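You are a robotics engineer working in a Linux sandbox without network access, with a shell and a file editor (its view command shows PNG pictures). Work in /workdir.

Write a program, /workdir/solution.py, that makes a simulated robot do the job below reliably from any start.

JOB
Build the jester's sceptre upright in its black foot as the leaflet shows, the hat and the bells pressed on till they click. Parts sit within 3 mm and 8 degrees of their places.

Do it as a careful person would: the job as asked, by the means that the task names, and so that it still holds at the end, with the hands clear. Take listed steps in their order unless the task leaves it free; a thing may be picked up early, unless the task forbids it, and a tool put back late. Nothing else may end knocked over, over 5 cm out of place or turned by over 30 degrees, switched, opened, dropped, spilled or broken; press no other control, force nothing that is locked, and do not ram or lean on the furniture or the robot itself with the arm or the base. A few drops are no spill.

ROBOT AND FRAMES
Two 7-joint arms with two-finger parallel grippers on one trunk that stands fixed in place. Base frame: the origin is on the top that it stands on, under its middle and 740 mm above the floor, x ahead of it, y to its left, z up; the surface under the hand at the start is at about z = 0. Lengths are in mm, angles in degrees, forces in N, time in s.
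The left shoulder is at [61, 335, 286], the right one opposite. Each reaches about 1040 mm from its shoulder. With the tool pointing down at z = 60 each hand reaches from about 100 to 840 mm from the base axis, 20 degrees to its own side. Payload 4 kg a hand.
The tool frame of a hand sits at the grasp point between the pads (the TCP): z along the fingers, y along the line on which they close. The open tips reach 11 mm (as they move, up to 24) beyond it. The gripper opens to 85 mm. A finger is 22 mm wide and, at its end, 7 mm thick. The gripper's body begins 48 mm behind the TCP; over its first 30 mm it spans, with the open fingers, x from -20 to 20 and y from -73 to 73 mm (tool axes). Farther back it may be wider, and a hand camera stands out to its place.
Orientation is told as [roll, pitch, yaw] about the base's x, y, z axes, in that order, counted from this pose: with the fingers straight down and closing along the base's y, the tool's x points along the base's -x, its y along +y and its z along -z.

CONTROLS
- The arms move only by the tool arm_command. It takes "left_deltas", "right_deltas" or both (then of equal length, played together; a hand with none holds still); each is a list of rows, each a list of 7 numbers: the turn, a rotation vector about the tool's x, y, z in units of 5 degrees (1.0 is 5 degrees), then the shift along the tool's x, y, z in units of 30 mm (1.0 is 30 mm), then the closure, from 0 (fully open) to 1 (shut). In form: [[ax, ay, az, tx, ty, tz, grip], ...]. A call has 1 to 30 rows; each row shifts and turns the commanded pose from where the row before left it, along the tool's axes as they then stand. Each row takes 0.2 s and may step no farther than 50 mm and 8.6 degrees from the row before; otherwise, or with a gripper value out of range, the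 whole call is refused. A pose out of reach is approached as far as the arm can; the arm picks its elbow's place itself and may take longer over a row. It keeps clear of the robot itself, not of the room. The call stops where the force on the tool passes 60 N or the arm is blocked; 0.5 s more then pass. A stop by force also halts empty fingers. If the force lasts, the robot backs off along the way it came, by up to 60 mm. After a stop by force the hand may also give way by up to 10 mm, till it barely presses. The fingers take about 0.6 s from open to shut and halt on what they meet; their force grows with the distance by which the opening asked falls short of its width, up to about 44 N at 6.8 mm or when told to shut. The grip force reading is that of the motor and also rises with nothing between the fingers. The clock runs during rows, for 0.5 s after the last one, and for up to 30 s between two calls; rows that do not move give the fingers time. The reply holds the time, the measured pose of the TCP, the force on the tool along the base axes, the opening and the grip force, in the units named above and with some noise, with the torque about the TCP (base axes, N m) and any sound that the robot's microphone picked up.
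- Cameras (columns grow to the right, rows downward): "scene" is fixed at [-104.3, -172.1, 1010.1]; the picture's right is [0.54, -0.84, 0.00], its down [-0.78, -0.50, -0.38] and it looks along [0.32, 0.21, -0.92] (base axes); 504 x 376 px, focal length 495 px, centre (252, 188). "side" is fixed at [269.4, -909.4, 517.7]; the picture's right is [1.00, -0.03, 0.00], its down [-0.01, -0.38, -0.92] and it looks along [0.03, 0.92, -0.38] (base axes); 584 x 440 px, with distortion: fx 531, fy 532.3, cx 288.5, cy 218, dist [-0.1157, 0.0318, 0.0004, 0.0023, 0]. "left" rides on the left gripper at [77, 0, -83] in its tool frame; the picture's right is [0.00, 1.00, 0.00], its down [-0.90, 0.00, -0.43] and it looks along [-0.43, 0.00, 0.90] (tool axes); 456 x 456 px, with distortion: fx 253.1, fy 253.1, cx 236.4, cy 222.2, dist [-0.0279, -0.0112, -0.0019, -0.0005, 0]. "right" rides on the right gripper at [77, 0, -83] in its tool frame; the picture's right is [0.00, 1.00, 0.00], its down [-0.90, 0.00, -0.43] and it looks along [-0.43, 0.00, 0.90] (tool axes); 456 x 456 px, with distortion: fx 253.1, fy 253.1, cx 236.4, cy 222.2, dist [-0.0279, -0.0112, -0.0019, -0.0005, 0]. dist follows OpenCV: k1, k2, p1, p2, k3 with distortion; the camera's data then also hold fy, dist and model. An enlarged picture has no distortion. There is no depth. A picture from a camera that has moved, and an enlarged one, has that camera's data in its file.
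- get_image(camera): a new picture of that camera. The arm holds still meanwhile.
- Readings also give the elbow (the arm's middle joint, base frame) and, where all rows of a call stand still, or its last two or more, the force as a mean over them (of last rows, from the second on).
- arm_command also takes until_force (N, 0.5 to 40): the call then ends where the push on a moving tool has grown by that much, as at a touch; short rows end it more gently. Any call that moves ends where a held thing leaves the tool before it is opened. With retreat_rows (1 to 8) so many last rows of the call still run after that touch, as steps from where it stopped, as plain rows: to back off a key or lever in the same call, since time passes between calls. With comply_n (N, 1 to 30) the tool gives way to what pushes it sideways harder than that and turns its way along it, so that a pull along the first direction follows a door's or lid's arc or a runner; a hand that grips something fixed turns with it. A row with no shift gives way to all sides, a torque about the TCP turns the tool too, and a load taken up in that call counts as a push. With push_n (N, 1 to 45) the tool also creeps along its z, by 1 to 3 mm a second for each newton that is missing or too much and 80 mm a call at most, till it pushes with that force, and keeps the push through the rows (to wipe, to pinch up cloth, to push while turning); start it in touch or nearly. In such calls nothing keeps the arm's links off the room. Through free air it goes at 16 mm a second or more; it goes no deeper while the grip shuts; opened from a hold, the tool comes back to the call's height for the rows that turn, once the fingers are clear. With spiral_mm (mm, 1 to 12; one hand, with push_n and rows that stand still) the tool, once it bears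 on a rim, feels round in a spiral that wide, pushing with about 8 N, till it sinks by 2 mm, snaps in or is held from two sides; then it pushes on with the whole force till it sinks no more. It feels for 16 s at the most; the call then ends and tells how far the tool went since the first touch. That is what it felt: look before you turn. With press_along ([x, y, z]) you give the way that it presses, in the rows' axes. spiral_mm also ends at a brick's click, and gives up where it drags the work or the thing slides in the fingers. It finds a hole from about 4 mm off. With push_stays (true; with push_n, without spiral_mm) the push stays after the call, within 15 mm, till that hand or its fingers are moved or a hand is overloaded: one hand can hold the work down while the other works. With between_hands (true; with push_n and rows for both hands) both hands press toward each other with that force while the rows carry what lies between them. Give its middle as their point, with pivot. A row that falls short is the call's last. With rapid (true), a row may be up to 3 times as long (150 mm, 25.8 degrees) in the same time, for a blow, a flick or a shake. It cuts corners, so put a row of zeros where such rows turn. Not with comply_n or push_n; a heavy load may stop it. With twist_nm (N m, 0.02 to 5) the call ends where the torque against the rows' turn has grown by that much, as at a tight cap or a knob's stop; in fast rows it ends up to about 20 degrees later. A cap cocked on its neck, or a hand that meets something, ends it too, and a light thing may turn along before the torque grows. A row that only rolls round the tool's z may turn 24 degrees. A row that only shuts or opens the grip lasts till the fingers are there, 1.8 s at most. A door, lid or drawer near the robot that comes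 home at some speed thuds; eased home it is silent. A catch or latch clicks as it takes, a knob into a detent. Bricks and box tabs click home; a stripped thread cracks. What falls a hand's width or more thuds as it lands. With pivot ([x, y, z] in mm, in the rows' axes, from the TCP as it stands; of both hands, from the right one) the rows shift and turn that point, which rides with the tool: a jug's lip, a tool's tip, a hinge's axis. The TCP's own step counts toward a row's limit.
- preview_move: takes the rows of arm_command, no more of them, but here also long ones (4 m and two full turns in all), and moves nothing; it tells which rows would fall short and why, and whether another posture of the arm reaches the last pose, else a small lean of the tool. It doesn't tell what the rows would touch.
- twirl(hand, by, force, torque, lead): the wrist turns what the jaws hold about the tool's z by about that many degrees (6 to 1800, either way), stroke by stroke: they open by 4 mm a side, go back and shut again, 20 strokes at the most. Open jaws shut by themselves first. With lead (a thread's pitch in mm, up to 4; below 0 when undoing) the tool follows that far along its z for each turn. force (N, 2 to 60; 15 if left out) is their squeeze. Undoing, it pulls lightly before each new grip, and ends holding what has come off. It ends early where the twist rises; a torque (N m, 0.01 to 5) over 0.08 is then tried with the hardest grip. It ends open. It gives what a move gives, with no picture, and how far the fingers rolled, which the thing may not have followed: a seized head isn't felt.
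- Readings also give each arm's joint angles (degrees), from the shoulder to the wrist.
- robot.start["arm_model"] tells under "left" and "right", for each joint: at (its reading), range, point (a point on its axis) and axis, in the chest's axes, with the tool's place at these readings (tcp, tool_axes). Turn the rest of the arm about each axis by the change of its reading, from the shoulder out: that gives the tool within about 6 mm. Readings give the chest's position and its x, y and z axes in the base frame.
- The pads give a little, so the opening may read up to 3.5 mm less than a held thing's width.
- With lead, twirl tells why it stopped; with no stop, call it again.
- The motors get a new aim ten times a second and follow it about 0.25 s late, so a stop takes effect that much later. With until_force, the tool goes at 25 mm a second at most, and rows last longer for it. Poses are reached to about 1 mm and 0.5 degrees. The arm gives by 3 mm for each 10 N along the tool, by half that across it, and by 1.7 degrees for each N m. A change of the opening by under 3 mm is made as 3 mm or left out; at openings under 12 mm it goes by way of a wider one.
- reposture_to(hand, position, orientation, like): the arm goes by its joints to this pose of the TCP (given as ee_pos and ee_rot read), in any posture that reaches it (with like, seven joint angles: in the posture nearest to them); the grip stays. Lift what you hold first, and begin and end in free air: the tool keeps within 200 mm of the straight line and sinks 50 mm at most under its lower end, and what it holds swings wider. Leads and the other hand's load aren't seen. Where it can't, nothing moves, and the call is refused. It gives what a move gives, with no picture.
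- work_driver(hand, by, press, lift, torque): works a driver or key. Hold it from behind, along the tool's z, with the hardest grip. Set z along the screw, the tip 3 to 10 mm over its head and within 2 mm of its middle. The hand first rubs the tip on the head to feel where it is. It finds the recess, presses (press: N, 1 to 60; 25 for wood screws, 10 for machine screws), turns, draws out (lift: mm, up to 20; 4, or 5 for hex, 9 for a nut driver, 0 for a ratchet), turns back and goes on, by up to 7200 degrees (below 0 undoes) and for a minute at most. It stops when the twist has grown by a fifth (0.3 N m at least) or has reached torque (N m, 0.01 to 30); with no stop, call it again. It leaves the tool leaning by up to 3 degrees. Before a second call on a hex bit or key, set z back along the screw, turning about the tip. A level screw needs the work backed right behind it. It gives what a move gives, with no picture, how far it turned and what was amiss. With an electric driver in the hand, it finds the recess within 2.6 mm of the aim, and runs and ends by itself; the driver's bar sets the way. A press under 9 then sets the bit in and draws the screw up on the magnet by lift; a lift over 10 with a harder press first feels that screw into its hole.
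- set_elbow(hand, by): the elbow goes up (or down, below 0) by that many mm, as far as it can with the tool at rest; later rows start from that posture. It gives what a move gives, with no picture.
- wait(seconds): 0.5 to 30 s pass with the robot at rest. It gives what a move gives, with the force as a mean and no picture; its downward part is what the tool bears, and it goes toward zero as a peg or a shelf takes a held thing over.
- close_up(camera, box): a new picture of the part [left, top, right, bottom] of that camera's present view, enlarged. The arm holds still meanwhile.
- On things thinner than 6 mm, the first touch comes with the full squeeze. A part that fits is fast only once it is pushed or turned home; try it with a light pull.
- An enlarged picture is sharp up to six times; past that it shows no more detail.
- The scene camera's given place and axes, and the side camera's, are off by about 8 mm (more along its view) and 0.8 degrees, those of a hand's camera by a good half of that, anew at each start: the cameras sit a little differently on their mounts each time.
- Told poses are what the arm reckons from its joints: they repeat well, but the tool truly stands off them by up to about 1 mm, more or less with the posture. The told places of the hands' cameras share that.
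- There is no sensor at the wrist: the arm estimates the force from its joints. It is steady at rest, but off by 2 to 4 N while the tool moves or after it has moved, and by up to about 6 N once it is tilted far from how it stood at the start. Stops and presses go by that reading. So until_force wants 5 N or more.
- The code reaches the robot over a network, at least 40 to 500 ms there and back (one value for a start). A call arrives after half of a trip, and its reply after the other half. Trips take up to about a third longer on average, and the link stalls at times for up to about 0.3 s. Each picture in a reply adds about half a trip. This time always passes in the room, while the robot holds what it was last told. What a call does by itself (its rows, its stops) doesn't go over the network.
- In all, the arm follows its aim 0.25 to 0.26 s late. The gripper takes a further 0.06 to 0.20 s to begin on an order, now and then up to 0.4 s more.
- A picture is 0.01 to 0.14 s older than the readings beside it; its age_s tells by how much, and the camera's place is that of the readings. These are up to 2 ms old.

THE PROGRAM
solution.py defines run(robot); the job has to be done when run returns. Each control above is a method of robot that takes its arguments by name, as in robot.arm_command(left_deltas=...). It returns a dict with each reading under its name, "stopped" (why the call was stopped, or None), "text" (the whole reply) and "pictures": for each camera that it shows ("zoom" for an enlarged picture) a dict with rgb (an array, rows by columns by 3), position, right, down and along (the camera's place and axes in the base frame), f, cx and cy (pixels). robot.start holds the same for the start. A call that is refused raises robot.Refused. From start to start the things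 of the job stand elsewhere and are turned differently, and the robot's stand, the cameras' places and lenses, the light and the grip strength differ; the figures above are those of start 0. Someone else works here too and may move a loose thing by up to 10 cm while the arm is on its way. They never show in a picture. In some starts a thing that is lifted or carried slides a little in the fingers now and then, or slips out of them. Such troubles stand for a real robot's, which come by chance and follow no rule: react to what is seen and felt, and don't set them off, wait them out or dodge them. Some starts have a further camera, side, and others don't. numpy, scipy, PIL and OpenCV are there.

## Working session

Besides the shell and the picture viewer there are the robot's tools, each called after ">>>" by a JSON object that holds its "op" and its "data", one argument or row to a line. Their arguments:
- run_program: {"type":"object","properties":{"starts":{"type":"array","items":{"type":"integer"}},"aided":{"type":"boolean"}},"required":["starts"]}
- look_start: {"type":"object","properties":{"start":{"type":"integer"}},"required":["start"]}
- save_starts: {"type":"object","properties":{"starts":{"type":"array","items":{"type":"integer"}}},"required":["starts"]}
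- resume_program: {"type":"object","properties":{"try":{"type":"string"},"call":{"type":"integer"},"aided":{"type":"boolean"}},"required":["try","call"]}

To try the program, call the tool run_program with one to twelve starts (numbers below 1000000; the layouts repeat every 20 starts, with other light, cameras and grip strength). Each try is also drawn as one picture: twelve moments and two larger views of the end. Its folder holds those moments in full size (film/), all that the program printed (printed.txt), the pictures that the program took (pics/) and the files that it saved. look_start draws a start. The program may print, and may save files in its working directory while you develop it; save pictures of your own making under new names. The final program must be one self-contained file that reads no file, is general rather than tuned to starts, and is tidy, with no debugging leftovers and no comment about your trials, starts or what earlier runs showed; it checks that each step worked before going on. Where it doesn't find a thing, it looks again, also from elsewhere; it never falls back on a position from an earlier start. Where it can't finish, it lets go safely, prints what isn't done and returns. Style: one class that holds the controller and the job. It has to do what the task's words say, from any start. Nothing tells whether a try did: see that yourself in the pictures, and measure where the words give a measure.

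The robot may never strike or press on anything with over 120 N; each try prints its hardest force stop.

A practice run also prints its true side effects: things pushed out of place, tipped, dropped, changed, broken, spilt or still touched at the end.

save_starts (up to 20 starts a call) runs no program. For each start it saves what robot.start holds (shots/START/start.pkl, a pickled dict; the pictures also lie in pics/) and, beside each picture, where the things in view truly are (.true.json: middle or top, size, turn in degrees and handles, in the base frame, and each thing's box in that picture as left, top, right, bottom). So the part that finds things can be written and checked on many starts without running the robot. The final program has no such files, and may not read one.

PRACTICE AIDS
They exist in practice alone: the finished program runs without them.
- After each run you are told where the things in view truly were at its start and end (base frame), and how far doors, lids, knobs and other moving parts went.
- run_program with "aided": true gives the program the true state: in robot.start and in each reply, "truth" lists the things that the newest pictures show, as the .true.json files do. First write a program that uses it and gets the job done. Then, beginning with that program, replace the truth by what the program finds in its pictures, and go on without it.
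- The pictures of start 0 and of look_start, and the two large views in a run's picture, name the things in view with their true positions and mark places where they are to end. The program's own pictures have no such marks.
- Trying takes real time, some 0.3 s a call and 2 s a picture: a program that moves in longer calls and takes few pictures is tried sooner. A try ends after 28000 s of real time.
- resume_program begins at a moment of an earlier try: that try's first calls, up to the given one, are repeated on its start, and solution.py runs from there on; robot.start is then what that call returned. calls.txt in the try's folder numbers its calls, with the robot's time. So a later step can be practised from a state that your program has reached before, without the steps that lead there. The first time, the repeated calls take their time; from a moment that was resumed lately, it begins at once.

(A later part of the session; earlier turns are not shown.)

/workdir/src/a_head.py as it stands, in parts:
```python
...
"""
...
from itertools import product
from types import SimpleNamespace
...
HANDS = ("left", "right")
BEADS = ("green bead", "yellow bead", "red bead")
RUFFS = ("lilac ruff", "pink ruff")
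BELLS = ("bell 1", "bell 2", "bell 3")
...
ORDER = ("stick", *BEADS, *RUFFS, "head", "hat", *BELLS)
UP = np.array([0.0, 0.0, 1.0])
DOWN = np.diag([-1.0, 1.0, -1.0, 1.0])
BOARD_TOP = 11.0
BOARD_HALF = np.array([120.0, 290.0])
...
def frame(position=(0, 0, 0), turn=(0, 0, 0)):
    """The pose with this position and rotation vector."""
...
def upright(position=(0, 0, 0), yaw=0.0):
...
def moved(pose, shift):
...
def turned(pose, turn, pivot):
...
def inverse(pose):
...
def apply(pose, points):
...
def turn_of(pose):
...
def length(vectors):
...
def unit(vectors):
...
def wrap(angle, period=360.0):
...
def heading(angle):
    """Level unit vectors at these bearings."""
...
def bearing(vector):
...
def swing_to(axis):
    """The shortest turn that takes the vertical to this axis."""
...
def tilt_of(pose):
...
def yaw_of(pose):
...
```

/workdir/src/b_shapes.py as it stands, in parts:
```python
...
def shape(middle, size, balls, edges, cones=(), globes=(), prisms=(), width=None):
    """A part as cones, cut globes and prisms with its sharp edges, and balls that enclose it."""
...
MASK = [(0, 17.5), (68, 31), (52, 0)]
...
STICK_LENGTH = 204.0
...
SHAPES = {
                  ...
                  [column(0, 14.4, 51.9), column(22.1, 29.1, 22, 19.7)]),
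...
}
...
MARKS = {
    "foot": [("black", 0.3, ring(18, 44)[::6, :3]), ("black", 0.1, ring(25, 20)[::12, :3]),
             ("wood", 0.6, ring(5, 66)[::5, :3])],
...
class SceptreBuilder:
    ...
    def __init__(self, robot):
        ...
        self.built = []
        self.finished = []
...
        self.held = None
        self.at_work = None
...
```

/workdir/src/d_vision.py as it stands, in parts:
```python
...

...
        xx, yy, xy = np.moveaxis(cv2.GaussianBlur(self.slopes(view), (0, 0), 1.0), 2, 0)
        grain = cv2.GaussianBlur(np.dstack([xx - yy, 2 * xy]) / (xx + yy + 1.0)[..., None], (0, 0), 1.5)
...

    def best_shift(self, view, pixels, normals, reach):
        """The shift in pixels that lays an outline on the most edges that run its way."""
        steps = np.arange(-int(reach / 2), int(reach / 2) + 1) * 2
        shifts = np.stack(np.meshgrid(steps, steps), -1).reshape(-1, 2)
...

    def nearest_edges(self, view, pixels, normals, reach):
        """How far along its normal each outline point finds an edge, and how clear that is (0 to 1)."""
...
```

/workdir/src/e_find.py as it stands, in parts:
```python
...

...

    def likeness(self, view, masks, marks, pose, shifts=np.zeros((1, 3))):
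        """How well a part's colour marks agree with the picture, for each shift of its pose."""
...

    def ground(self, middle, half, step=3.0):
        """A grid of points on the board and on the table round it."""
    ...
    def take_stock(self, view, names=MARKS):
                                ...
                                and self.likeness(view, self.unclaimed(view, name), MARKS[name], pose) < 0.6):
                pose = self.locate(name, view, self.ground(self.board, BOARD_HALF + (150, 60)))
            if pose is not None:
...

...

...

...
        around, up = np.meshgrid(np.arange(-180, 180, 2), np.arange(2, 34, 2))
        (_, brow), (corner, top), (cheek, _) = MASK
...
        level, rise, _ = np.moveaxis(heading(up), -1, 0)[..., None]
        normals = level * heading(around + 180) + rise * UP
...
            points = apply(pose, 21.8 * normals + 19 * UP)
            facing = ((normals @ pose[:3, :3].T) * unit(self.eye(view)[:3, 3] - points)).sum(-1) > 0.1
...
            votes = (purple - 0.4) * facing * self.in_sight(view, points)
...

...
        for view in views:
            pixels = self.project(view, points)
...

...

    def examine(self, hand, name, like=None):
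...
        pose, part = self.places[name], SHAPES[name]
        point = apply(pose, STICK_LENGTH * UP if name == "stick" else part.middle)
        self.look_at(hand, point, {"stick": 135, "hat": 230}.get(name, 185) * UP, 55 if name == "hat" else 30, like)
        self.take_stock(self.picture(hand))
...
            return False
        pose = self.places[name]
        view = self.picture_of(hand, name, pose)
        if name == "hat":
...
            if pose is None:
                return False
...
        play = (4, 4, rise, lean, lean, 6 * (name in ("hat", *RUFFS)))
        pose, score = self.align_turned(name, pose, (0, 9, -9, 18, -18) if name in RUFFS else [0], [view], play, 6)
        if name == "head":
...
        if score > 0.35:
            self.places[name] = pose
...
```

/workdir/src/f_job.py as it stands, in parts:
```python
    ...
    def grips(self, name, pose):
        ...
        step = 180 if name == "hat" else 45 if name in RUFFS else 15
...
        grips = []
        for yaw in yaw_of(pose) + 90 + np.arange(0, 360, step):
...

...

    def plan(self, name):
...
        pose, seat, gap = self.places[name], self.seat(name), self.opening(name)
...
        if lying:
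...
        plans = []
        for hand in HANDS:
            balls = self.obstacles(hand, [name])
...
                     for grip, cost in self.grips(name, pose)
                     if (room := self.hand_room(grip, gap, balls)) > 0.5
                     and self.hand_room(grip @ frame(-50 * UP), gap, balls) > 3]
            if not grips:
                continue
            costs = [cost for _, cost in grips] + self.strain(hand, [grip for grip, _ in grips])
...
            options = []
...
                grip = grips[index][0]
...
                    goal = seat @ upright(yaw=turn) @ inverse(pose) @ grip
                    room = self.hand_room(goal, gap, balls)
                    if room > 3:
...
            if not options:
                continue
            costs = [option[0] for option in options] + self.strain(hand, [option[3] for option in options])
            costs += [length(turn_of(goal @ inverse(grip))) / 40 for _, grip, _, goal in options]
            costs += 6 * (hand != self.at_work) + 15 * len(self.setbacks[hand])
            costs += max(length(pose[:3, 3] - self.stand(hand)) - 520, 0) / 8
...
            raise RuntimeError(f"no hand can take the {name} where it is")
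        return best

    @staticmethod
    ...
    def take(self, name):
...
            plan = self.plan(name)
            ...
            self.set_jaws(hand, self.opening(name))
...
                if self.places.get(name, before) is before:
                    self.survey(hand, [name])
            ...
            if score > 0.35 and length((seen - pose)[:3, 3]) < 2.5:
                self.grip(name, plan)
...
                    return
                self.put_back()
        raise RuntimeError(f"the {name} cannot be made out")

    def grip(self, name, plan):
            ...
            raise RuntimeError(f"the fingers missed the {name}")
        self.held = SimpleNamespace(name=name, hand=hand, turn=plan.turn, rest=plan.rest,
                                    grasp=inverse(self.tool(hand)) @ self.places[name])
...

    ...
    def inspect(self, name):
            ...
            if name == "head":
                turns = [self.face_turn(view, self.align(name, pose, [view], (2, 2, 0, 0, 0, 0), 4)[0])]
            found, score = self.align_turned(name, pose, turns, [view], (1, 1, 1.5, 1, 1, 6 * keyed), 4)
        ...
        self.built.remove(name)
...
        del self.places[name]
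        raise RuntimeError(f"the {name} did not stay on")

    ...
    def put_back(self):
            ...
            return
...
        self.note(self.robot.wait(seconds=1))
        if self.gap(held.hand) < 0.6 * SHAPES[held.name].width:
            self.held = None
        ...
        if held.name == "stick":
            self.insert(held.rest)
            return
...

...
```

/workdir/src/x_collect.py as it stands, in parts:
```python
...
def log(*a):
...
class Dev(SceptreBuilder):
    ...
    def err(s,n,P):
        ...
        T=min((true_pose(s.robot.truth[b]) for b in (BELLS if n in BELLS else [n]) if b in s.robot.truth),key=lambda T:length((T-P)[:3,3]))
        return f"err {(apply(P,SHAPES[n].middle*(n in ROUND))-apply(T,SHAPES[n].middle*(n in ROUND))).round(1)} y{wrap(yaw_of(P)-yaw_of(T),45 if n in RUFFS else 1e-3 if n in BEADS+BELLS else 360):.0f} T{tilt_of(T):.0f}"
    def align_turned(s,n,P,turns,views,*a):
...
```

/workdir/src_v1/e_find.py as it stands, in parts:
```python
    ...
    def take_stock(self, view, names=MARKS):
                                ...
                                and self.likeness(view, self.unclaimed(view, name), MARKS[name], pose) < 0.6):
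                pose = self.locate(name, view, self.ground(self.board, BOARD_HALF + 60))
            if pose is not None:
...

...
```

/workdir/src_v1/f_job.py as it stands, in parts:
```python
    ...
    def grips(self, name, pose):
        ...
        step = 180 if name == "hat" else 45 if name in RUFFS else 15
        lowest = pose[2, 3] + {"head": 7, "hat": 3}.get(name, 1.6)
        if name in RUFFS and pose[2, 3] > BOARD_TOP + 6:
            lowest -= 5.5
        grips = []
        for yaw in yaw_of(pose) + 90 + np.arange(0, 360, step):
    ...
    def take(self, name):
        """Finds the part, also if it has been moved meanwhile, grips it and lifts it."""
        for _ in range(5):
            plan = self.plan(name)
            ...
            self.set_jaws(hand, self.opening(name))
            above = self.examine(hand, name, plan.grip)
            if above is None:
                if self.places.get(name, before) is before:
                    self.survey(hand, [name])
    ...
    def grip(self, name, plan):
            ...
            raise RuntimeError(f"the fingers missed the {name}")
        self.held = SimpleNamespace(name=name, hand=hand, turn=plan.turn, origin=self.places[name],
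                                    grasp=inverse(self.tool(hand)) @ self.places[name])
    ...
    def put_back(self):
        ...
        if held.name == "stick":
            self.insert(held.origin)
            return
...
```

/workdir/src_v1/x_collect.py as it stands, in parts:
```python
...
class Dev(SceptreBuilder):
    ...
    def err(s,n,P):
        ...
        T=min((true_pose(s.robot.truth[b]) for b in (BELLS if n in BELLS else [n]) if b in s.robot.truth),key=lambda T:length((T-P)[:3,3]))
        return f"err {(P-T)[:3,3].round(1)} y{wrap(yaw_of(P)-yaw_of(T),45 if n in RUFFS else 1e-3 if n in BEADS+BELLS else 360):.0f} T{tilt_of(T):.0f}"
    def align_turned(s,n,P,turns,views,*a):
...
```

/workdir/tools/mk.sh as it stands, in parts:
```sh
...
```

```bash
cd /workdir && cp -r src src_v1 && cat > tmp/e.py <<'E'
exec(open('tools/ed.py').read())
sub('ORDER = (','ROUND = (*BEADS, "head", *BELLS)\nORDER = (')
sub('''MARKS = {
''','''SHAPES.update({f"ball of {name}": shape(part.middle[2], part.size, part.balls, [np.empty((0, 6))],
                                        globes=[(*part.globes[0][:2], -99, 99)])
               for name, part in SHAPES.items() if name in ROUND})
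MARKS = {
''')
sub('''        self.finished = []
''','''        self.finished = []
        self.upset = set()
''')
method('best_shift','''
    def agreement(self, view, pixels, normals):
        """How well the picture's edges at these pixels run across the normals, from -1 to 1."""
        xx, yy, xy = np.moveaxis(cv2.GaussianBlur(self.slopes(view), (0, 0), 1.0), 2, 0)
        grain = cv2.GaussianBlur(np.dstack([xx - yy, 2 * xy]) / (xx + yy + 1.0)[..., None], (0, 0), 1.5)
        found = cv2.remap(grain, np.float32(pixels), None, cv2.INTER_NEAREST)
        nx, ny = np.moveaxis(normals, -1, 0)
        return found[..., 0] * (nx * nx - ny * ny) + found[..., 1] * 2 * nx * ny

    def best_shift(self, view, pixels, normals, reach):
        """The shift in pixels that lays an outline on the most edges that run its way."""
        steps = np.arange(-int(reach / 2), int(reach / 2) + 1) * 2
        shifts = np.stack(np.meshgrid(steps, steps), -1).reshape(-1, 2)
        scores = self.agreement(view, shifts[:, None] + pixels, normals).sum(1)
        return shifts[np.argmax(scores * (1 - 0.1 * (length(shifts) / reach) ** 2))]
''')
method('face_turn','''
    # ---- Measuring a loose part ----

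    def find_face(self, poses, views):
        """The head's pose, among these and their turns about its hole, whose mask lies as the views show it."""
        around, up = np.meshgrid(np.arange(-180, 180, 2), np.arange(2, 34, 2))
        (_, brow), (corner, top), (cheek, _) = MASK
        mask = up < np.interp(abs(around), (0, corner), (brow, top))
        mask &= abs(around) < np.interp(up, (0, top), (cheek, corner))
        level, rise, _ = np.moveaxis(heading(up), -1, 0)[..., None]
        normals = level * heading(around + 180) + rise * UP
        scores = np.zeros((len(poses), 180))
        for (index, pose), view in product(enumerate(poses), views):
            points = apply(pose, 21.8 * normals + 19 * UP)
            facing = ((normals @ pose[:3, :3].T) * unit(self.eye(view)[:3, 3] - points)).sum(-1) > 0.1
            purple = self.sample(view, self.colours(view)["purple"], points)
            votes = (purple - 0.4) * facing * self.in_sight(view, points)
            scores[index] += [(np.roll(mask, step, 1) * votes).sum() for step in range(180)]
        index, step = np.unravel_index(scores.argmax(), scores.shape)
        return poses[index] @ upright(yaw=2 * step)

    def find_hole(self, name, middle, views):
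        """The pose of a round part about this middle that lays its rims on the edges in the views."""
        part, rise = SHAPES[name], np.linspace(0 if name in BEADS else -1, 1, 4000)[:, None]
        axes = heading(137.508 * np.arange(len(rise))) * np.sqrt(1 - rise ** 2) + rise * UP
        turns = Rotation.from_rotvec([-swing_to(axis) for axis in axes], degrees=True).as_matrix()
        rims = part.edges[part.edges[:, 5] == 0]
        points, tangents, scores = middle + (rims[:, :3] - part.middle) @ turns, rims[:, 3:] @ turns, 0
        for view in views:
            pixels = self.project(view, points)
            normals = unit(self.project(view, points + 0.1 * tangents) - pixels)[..., ::-1] * (1, -1)
            facing = unit(points - middle) @ unit(self.eye(view)[:3, 3] - middle) > 0.35
            scores += ((self.agreement(view, pixels, normals) - 0.15) * facing).sum(1)
        return frame(middle, swing_to(axes[np.argmax(scores)])) @ frame(-part.middle)

    def examine_all_round(self, hand, name, pose, view):
        """Fits a part that may lie any way round to this view and more from the sides."""
        views, middle = [view], apply(pose, SHAPES[name].middle)
        for side in bearing(middle - self.stand(hand)) + np.array([90, 180, 270, 0]):
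            with suppress(RuntimeError):
                self.look_at(hand, middle, 150 * UP + 120 * heading(side), 20)
                views.append(self.picture_of(hand, name, pose))
        if name in ROUND:
            for _ in range(2):
                pose, _ = self.align(f"ball of {name}", pose, views, (5, 5, 6, 0, 0, 0), 9)
            middle = apply(pose, SHAPES[name].middle)
            pose = self.find_hole(name, middle, views)
            if name == "head":
                pose = self.find_face([pose, turned(pose, 180 * pose[:3, 0], middle)], views)
            return self.align(name, pose, views, (1, 1, 1, 3, 3, 3), 0)
        for _ in range(3):
            pose, score = self.align_turned(name, pose, (0, 9, -9, 18, -18), views, (5, 5, 6, 9, 9, 6), 9)
        return pose, score
''')
method('examine','''
    def examine(self, hand, name, like=None):
        """Measures a loose part from above; False if it is no longer there."""
        pose, part = self.places[name], SHAPES[name]
        point = apply(pose, STICK_LENGTH * UP if name == "stick" else part.middle)
        self.look_at(hand, point, {"stick": 135, "hat": 230}.get(name, 185) * UP, 55 if name == "hat" else 30, like)
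        self.take_stock(self.picture(hand))
        if name not in self.places or length(apply(self.places[name], part.middle) - apply(pose, part.middle)) > 25:
            return False
        pose = self.places[name]
        view = self.picture_of(hand, name, pose)
        if name == "hat":
            pose = self.locate(name, view, self.ground(pose[:3, 3], (25, 25), 2))
            if pose is None:
                return False
        rise, lean = (5, 1) if name in RUFFS else (0.7, 0) if name in ROUND else (0.7, 2)
        play = (4, 4, rise, lean, lean, 6 * (name in ("hat", *RUFFS)))
        pose, score = self.align_turned(name, pose, (0, 9, -9, 18, -18) if name in RUFFS else [0], [view], play, 6)
        if name == "head":
            pose, score = self.align(name, self.find_face([pose], [view]), [view], (1, 1, 0.5, 1, 1, 3), 1)
        if name != "stick" and (name in self.upset or score < 0.6):
            pose, score = self.examine_all_round(hand, name, pose, view)
        if score > 0.35:
            self.places[name] = pose
        return score > 0.35
''')
method('likeness','''
    def sample(self, view, mask, points):
        return ndimage.map_coordinates(mask, self.project(view, points).T[::-1], order=0).T

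    def likeness(self, view, masks, marks, pose, shifts=np.zeros((1, 3))):
        """How well a part's colour marks agree with the picture, for each shift of its pose."""
        return sum(weight * self.sample(view, masks[colour], apply(pose, points) + shifts[:, None]).mean(1)
                   for colour, weight, points in marks)
''')
sub('self.ground(self.board, BOARD_HALF + 60)','self.ground(self.board, BOARD_HALF + (150, 60))')
sub('''            above = self.examine(hand, name, plan.grip)
            if above is None:
''','''            if not self.examine(hand, name, plan.grip):
''')
sub('''        lowest = pose[2, 3] + {"head": 7, "hat": 3}.get(name, 1.6)
        if name in RUFFS and pose[2, 3] > BOARD_TOP + 6:
            lowest -= 5.5
''','''        lowest = middle[2] - part.middle[2] + {"head": 7, "hat": 3}.get(name, 1.6)
        if name in RUFFS:
            lowest -= np.clip(lowest - BOARD_TOP - 3, 0, 5.5)
''')
method('plan','''
    def plan(self, name):
        """The easiest hand, grip and turn that bring a part onto the sceptre or, if it lies over, nearer upright."""
        pose, seat, gap = self.places[name], self.seat(name), self.opening(name)
        lying = name in ROUND and tilt_of(pose) > 30
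        if lying:
            swing = swing_to(pose[:3, 2]) * min(60 / tilt_of(pose), 1)
            seat = turned(pose, -swing, apply(pose, SHAPES[name].middle))
        plans = []
        for hand in HANDS:
            balls = self.obstacles(hand, [name])
            grips = [(grip, cost + 4 * max(9 - room, 0) + 200 * abs(grip[:3, 1] @ pose[:3, 2]))
                     for grip, cost in self.grips(name, pose)
                     if (room := self.hand_room(grip, gap, balls)) > 0.5
                     and self.hand_room(grip @ frame(-50 * UP), gap, balls) > 3]
            if not grips:
                continue
            costs = [cost for _, cost in grips] + self.strain(hand, [grip for grip, _ in grips])
            balls = self.obstacles(hand, [name] if lying else [name, *set(self.built) - set(BELLS)])
            options = []
            for index in np.argsort(costs)[:24 if lying or name in ("head", "hat", *RUFFS) else 4]:
                grip = grips[index][0]
                for turn, cost in [(0, 0)] if lying else self.turns(name, pose, grip):
                    goal = seat @ upright(yaw=turn) @ inverse(pose) @ grip
                    room = self.hand_room(goal, gap, balls)
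                    if room > 3:
                        options.append((costs[index] + cost + 3 * max(18 - room, 0), grip, turn, moved(goal, 50 * UP)))
            if not options:
                continue
            costs = [option[0] for option in options] + self.strain(hand, [option[3] for option in options])
            costs += [length(turn_of(goal @ inverse(grip))) / 40 for _, grip, _, goal in options]
            costs += 6 * (hand != self.at_work) + 15 * len(self.setbacks[hand])
            costs += max(length(pose[:3, 3] - self.stand(hand)) - 520, 0) / 8
            _, grip, turn, _ = options[np.argmin(costs)]
            plans.append(SimpleNamespace(cost=costs.min(), hand=hand, grip=grip, turn=turn, lying=lying,
                                         rest=seat if lying else pose))
        best = min(plans, key=lambda plan: plan.cost, default=None)
        if best is None or best.cost > 300:
            raise RuntimeError(f"no hand can take the {name} where it is")
        return best

    @staticmethod
    def turns(name, pose, grip):
        """The turns about its hole with which a part may go on, each with a cost."""
        if name in BEADS + BELLS or tilt_of(pose) > 45:
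            turns = wrap(np.arange(0, 360, 15) - yaw_of(inverse(pose) @ grip @ DOWN))
            return [(turn, abs(turn) / 15 * (name == "hat")) for turn in turns]
        return [(turn, 60 * (turn != 0)) for turn in range(0, 360, 45 if name in RUFFS else 360)]
''')
sub('turn=plan.turn, origin=self.places[name],','turn=plan.turn, rest=plan.rest,')
sub('held.origin','held.rest',None)
sub('''        """Finds the part, also if it has been moved meanwhile, grips it and lifts it."""
        for _ in range(5):''','''        """Finds the part, also if it has been moved meanwhile, stands it up if need be, grips it and lifts it."""
        for _ in range(8):''')
sub('''                self.grip(name, plan)
                return
''','''                self.grip(name, plan)
                if not plan.lying:
                    return
                self.put_back()
''')
sub('''        self.note(self.robot.wait(seconds=1))
''','''        self.upset.add(held.name)
        self.note(self.robot.wait(seconds=1))
''')
sub('''        del self.places[name]
        raise''','''        self.upset.add(name)
        del self.places[name]
        raise''')
sub('from itertools import product','from contextlib import suppress\nfrom itertools import product')
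sub('''        return f"err {(P-T)[:3,3].round(1)} y''','''        return f"err {(apply(P,SHAPES[n].middle*(n in ROUND))-apply(T,SHAPES[n].middle*(n in ROUND))).round(1)} y''')
E
python3 tmp/e.py && sed -i 's/origin=places/rest=places/' tools/resume.py
cat > tmp/code1.txt <<'E'
s.built=[];s.finished=[];s.upset=set(ORDER);s.at_work=None
with suppress(RuntimeError): s.survey('right',ORDER)
for n in ORDER[1:]:
    if n not in s.places: log('MISSING',n);continue
    try:
        try: h=s.plan(n).hand
        except RuntimeError as e: log('FAIL',e);h='right'
        s.set_jaws(h,s.opening(n));ok=s.examine(h,n);log('RESULT',n,ok,brief(s.places.get(n)),s.err(n,s.places[n]) if n in s.places else '')
        p=s.plan(n);log('PLAN',p.hand,round(p.cost),p.lying)
    except RuntimeError as e: log('FAIL',n,e)
E
python3 tools/resume.py 017_3 -1 < tmp/code1.txt; tail -qn1 runs/017*/calls.txt
```

```text
268 399.7 s get_image
288 498.0 s get_image
295 454.5 s get_image
276 421.2 s get_image
```

>>> {"op": "resume_program", "data": {
  "try": "017_start3",
  "call": 295,
  "aided": true
}}

```text
start 3: the program ran to its end; ended at 756 s after 215 calls; force stops 0; side effects: none; picture: runs/018_start3/film.png
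truly, at the start (base frame, mm): striped stick middle [418.0, -185.0, 117.0], turned -90.0 degrees; green bead middle [340.0, 113.0, 19.0], turned 179.0 degrees; yellow bead middle [262.0, 138.0, 19.0], turned -103.0 degrees; red bead middle [341.0, 167.0, 19.0], turned -90.0 degrees; large lilac ruff middle [408.0, 140.0, 23.0], turned -90.0 degrees; small pink ruff middle [398.0, 230.0, 23.0], turned -90.0 degrees; jester head middle [402.0, -9.0, 30.0], turned -30.0 degrees; jester hat middle [258.0, -170.0, 23.0], turned 172.0 degrees; gold bell middle [377.0, -74.0, 19.0], turned 124.0 degrees; gold bell middle [417.0, -140.0, 19.0], turned -165.0 degrees; gold bell middle [340.0, -180.0, 19.0], turned 97.0 degrees; sceptre leaflet middle [606.0, -14.0, 133.0], turned -86.0 degrees; sceptre work board middle [343.0, 30.0, 18.0], turned -90.0 degrees; iron foot middle [298.0, 30.0, 26.0], turned -90.0 degrees; teal painting t-shirt middle [570.0, -464.0, 36.0], its own corners (two of the hem, then the upper outer ends) [[649.0, -459.0, 5.0], [577.0, -468.0, 5.0], [521.0, -366.0, 5.0], [625.0, -541.0, 5.0]], the middle of its top edge [486.0, -441.0, 9.0], 20% lying open; shirt basket middle [573.0, -455.0, 45.0], turned 90.0 degrees
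truly, at the end (base frame, mm): striped stick middle [418.0, -185.0, 117.0], turned -90.0 degrees; green bead middle [374.0, 132.0, 19.0], turned -162.0 degrees; yellow bead middle [415.0, 25.0, 19.0], turned 1.0 degrees; red bead middle [336.0, 166.0, 24.0], turned -66.0 degrees; large lilac ruff middle [413.0, 142.0, 23.0], turned -89.0 degrees; small pink ruff middle [322.0, 333.0, 10.0], turned -107.0 degrees; jester head middle [404.0, -9.0, 30.0], turned -42.0 degrees; jester hat middle [269.0, -161.0, 23.0], turned 174.0 degrees; gold bell middle [296.0, -78.0, 18.0], turned 91.0 degrees; gold bell middle [440.0, -160.0, 19.0], turned -102.0 degrees; gold bell middle [378.0, -57.0, 19.0], turned -109.0 degrees; iron foot middle [298.0, 30.0, 26.0], turned -90.0 degrees; sceptre work board middle [343.0, 30.0, 18.0], turned -90.0 degrees; sceptre leaflet middle [606.0, -14.0, 133.0], turned -86.0 degrees
truly, parts that move: brown carton left top flap turns from 90 (shut) to 0 (open) degrees: 0 at the start, 0 to 0 on the way, 0 at the end
```

```bash
cd /workdir && d=$(ls -d runs/* | tail -1); echo $d; grep -B1 "RESULT\|MISSING\|FAIL\|PLAN" $d/log.txt | grep -v "^--\|RESULT" | cut -c1-130 | tr -s ' '
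```

```text
runs/018_start3
 locate red bead 1 (335.3,166.2,11.0 y0.0 t0.0) err [-0.7 0.2 -5. ] y0 T57
FAIL no hand can take the green bead where it is
 fit green bead 7 (375.1,130.7,11.2 y-0.0 t0.3) 0.47 err [ 1.1 -1.3 0.2] y-0 T180
FAIL green bead no hand can take the green bead where it is
FAIL no hand can take the yellow bead where it is
 fit yellow bead 13 (415.8,23.7,11.3 y0.0 t0.7) 0.37 err [ 0.7 -1.2 0.3] y-0 T180
FAIL yellow bead no hand can take the yellow bead where it is
FAIL no hand can take the red bead where it is
 fit red bead 19 (331.5,160.7,19.7 y0.4 t55.8) 0.33 err [ 0.4 -0.9 0.2] y-0 T57
FAIL red bead no hand can take the red bead where it is
FAIL no hand can take the lilac ruff where it is
 fit lilac ruff 25 (413.4,140.7,19.2 y1.0 t0.4) 0.51 err [ 0.4 -1.3 -0.3] y-0 T0
FAIL lilac ruff no hand can take the lilac ruff where it is
 fit pink ruff 31 (322.5,331.0,7.2 y-16.2 t18.6) 0.54 err [-0.6 -1.6 -6.1] y1 T161
PLAN right 115 False
 fit head 37 (405.2,-8.8,11.5 y47.6 t2.1) 0.50 err [ 0.8 -0.3 0.5] y-0 T0
PLAN right 2 False
 fit hat 43 (266.6,-184.1,33.2 y-92.5 t113.6) 0.59 err [ 0. -0.2 0.5] y4 T113
PLAN right 17 False
FAIL no hand can take the bell 1 where it is
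 fit bell 1 49 (447.1,-161.1,20.8 y-0.4 t102.2) 0.33 err [-0.1 -0.4 0.2] y0 T100
FAIL bell 1 no hand can take the bell 1 where it is
FAIL no hand can take the bell 2 where it is
 fit bell 2 55 (373.2,-53.7,22.5 y-3.6 t117.7) 0.39 err [-0.7 -0.9 -0. ] y0 T120
FAIL bell 2 no hand can take the bell 2 where it is
FAIL no hand can take the bell 3 where it is
 fit bell 3 61 (298.1,-82.3,25.4 y-4.1 t153.0) 0.34 err [ 1. -1.4 0.8] y-0 T152
FAIL bell 3 no hand can take the bell 3 where it is
```

```bash
cd /workdir && wc -l src/*.py && cat tools/mk.sh
```

```text
  126 src/a_head.py
  204 src/b_shapes.py
  329 src/c_motion.py
  205 src/d_vision.py
  189 src/e_find.py
  373 src/f_job.py
   69 src/x_collect.py
 1495 total
cd /workdir; cat src/{a_head,b_shapes,c_motion,d_vision,e_find,f_job}.py > solution.py; [ "$1" = final ] || cat src/x_collect.py >> solution.py; python3 -c "exec(open('solution.py').read())"
```

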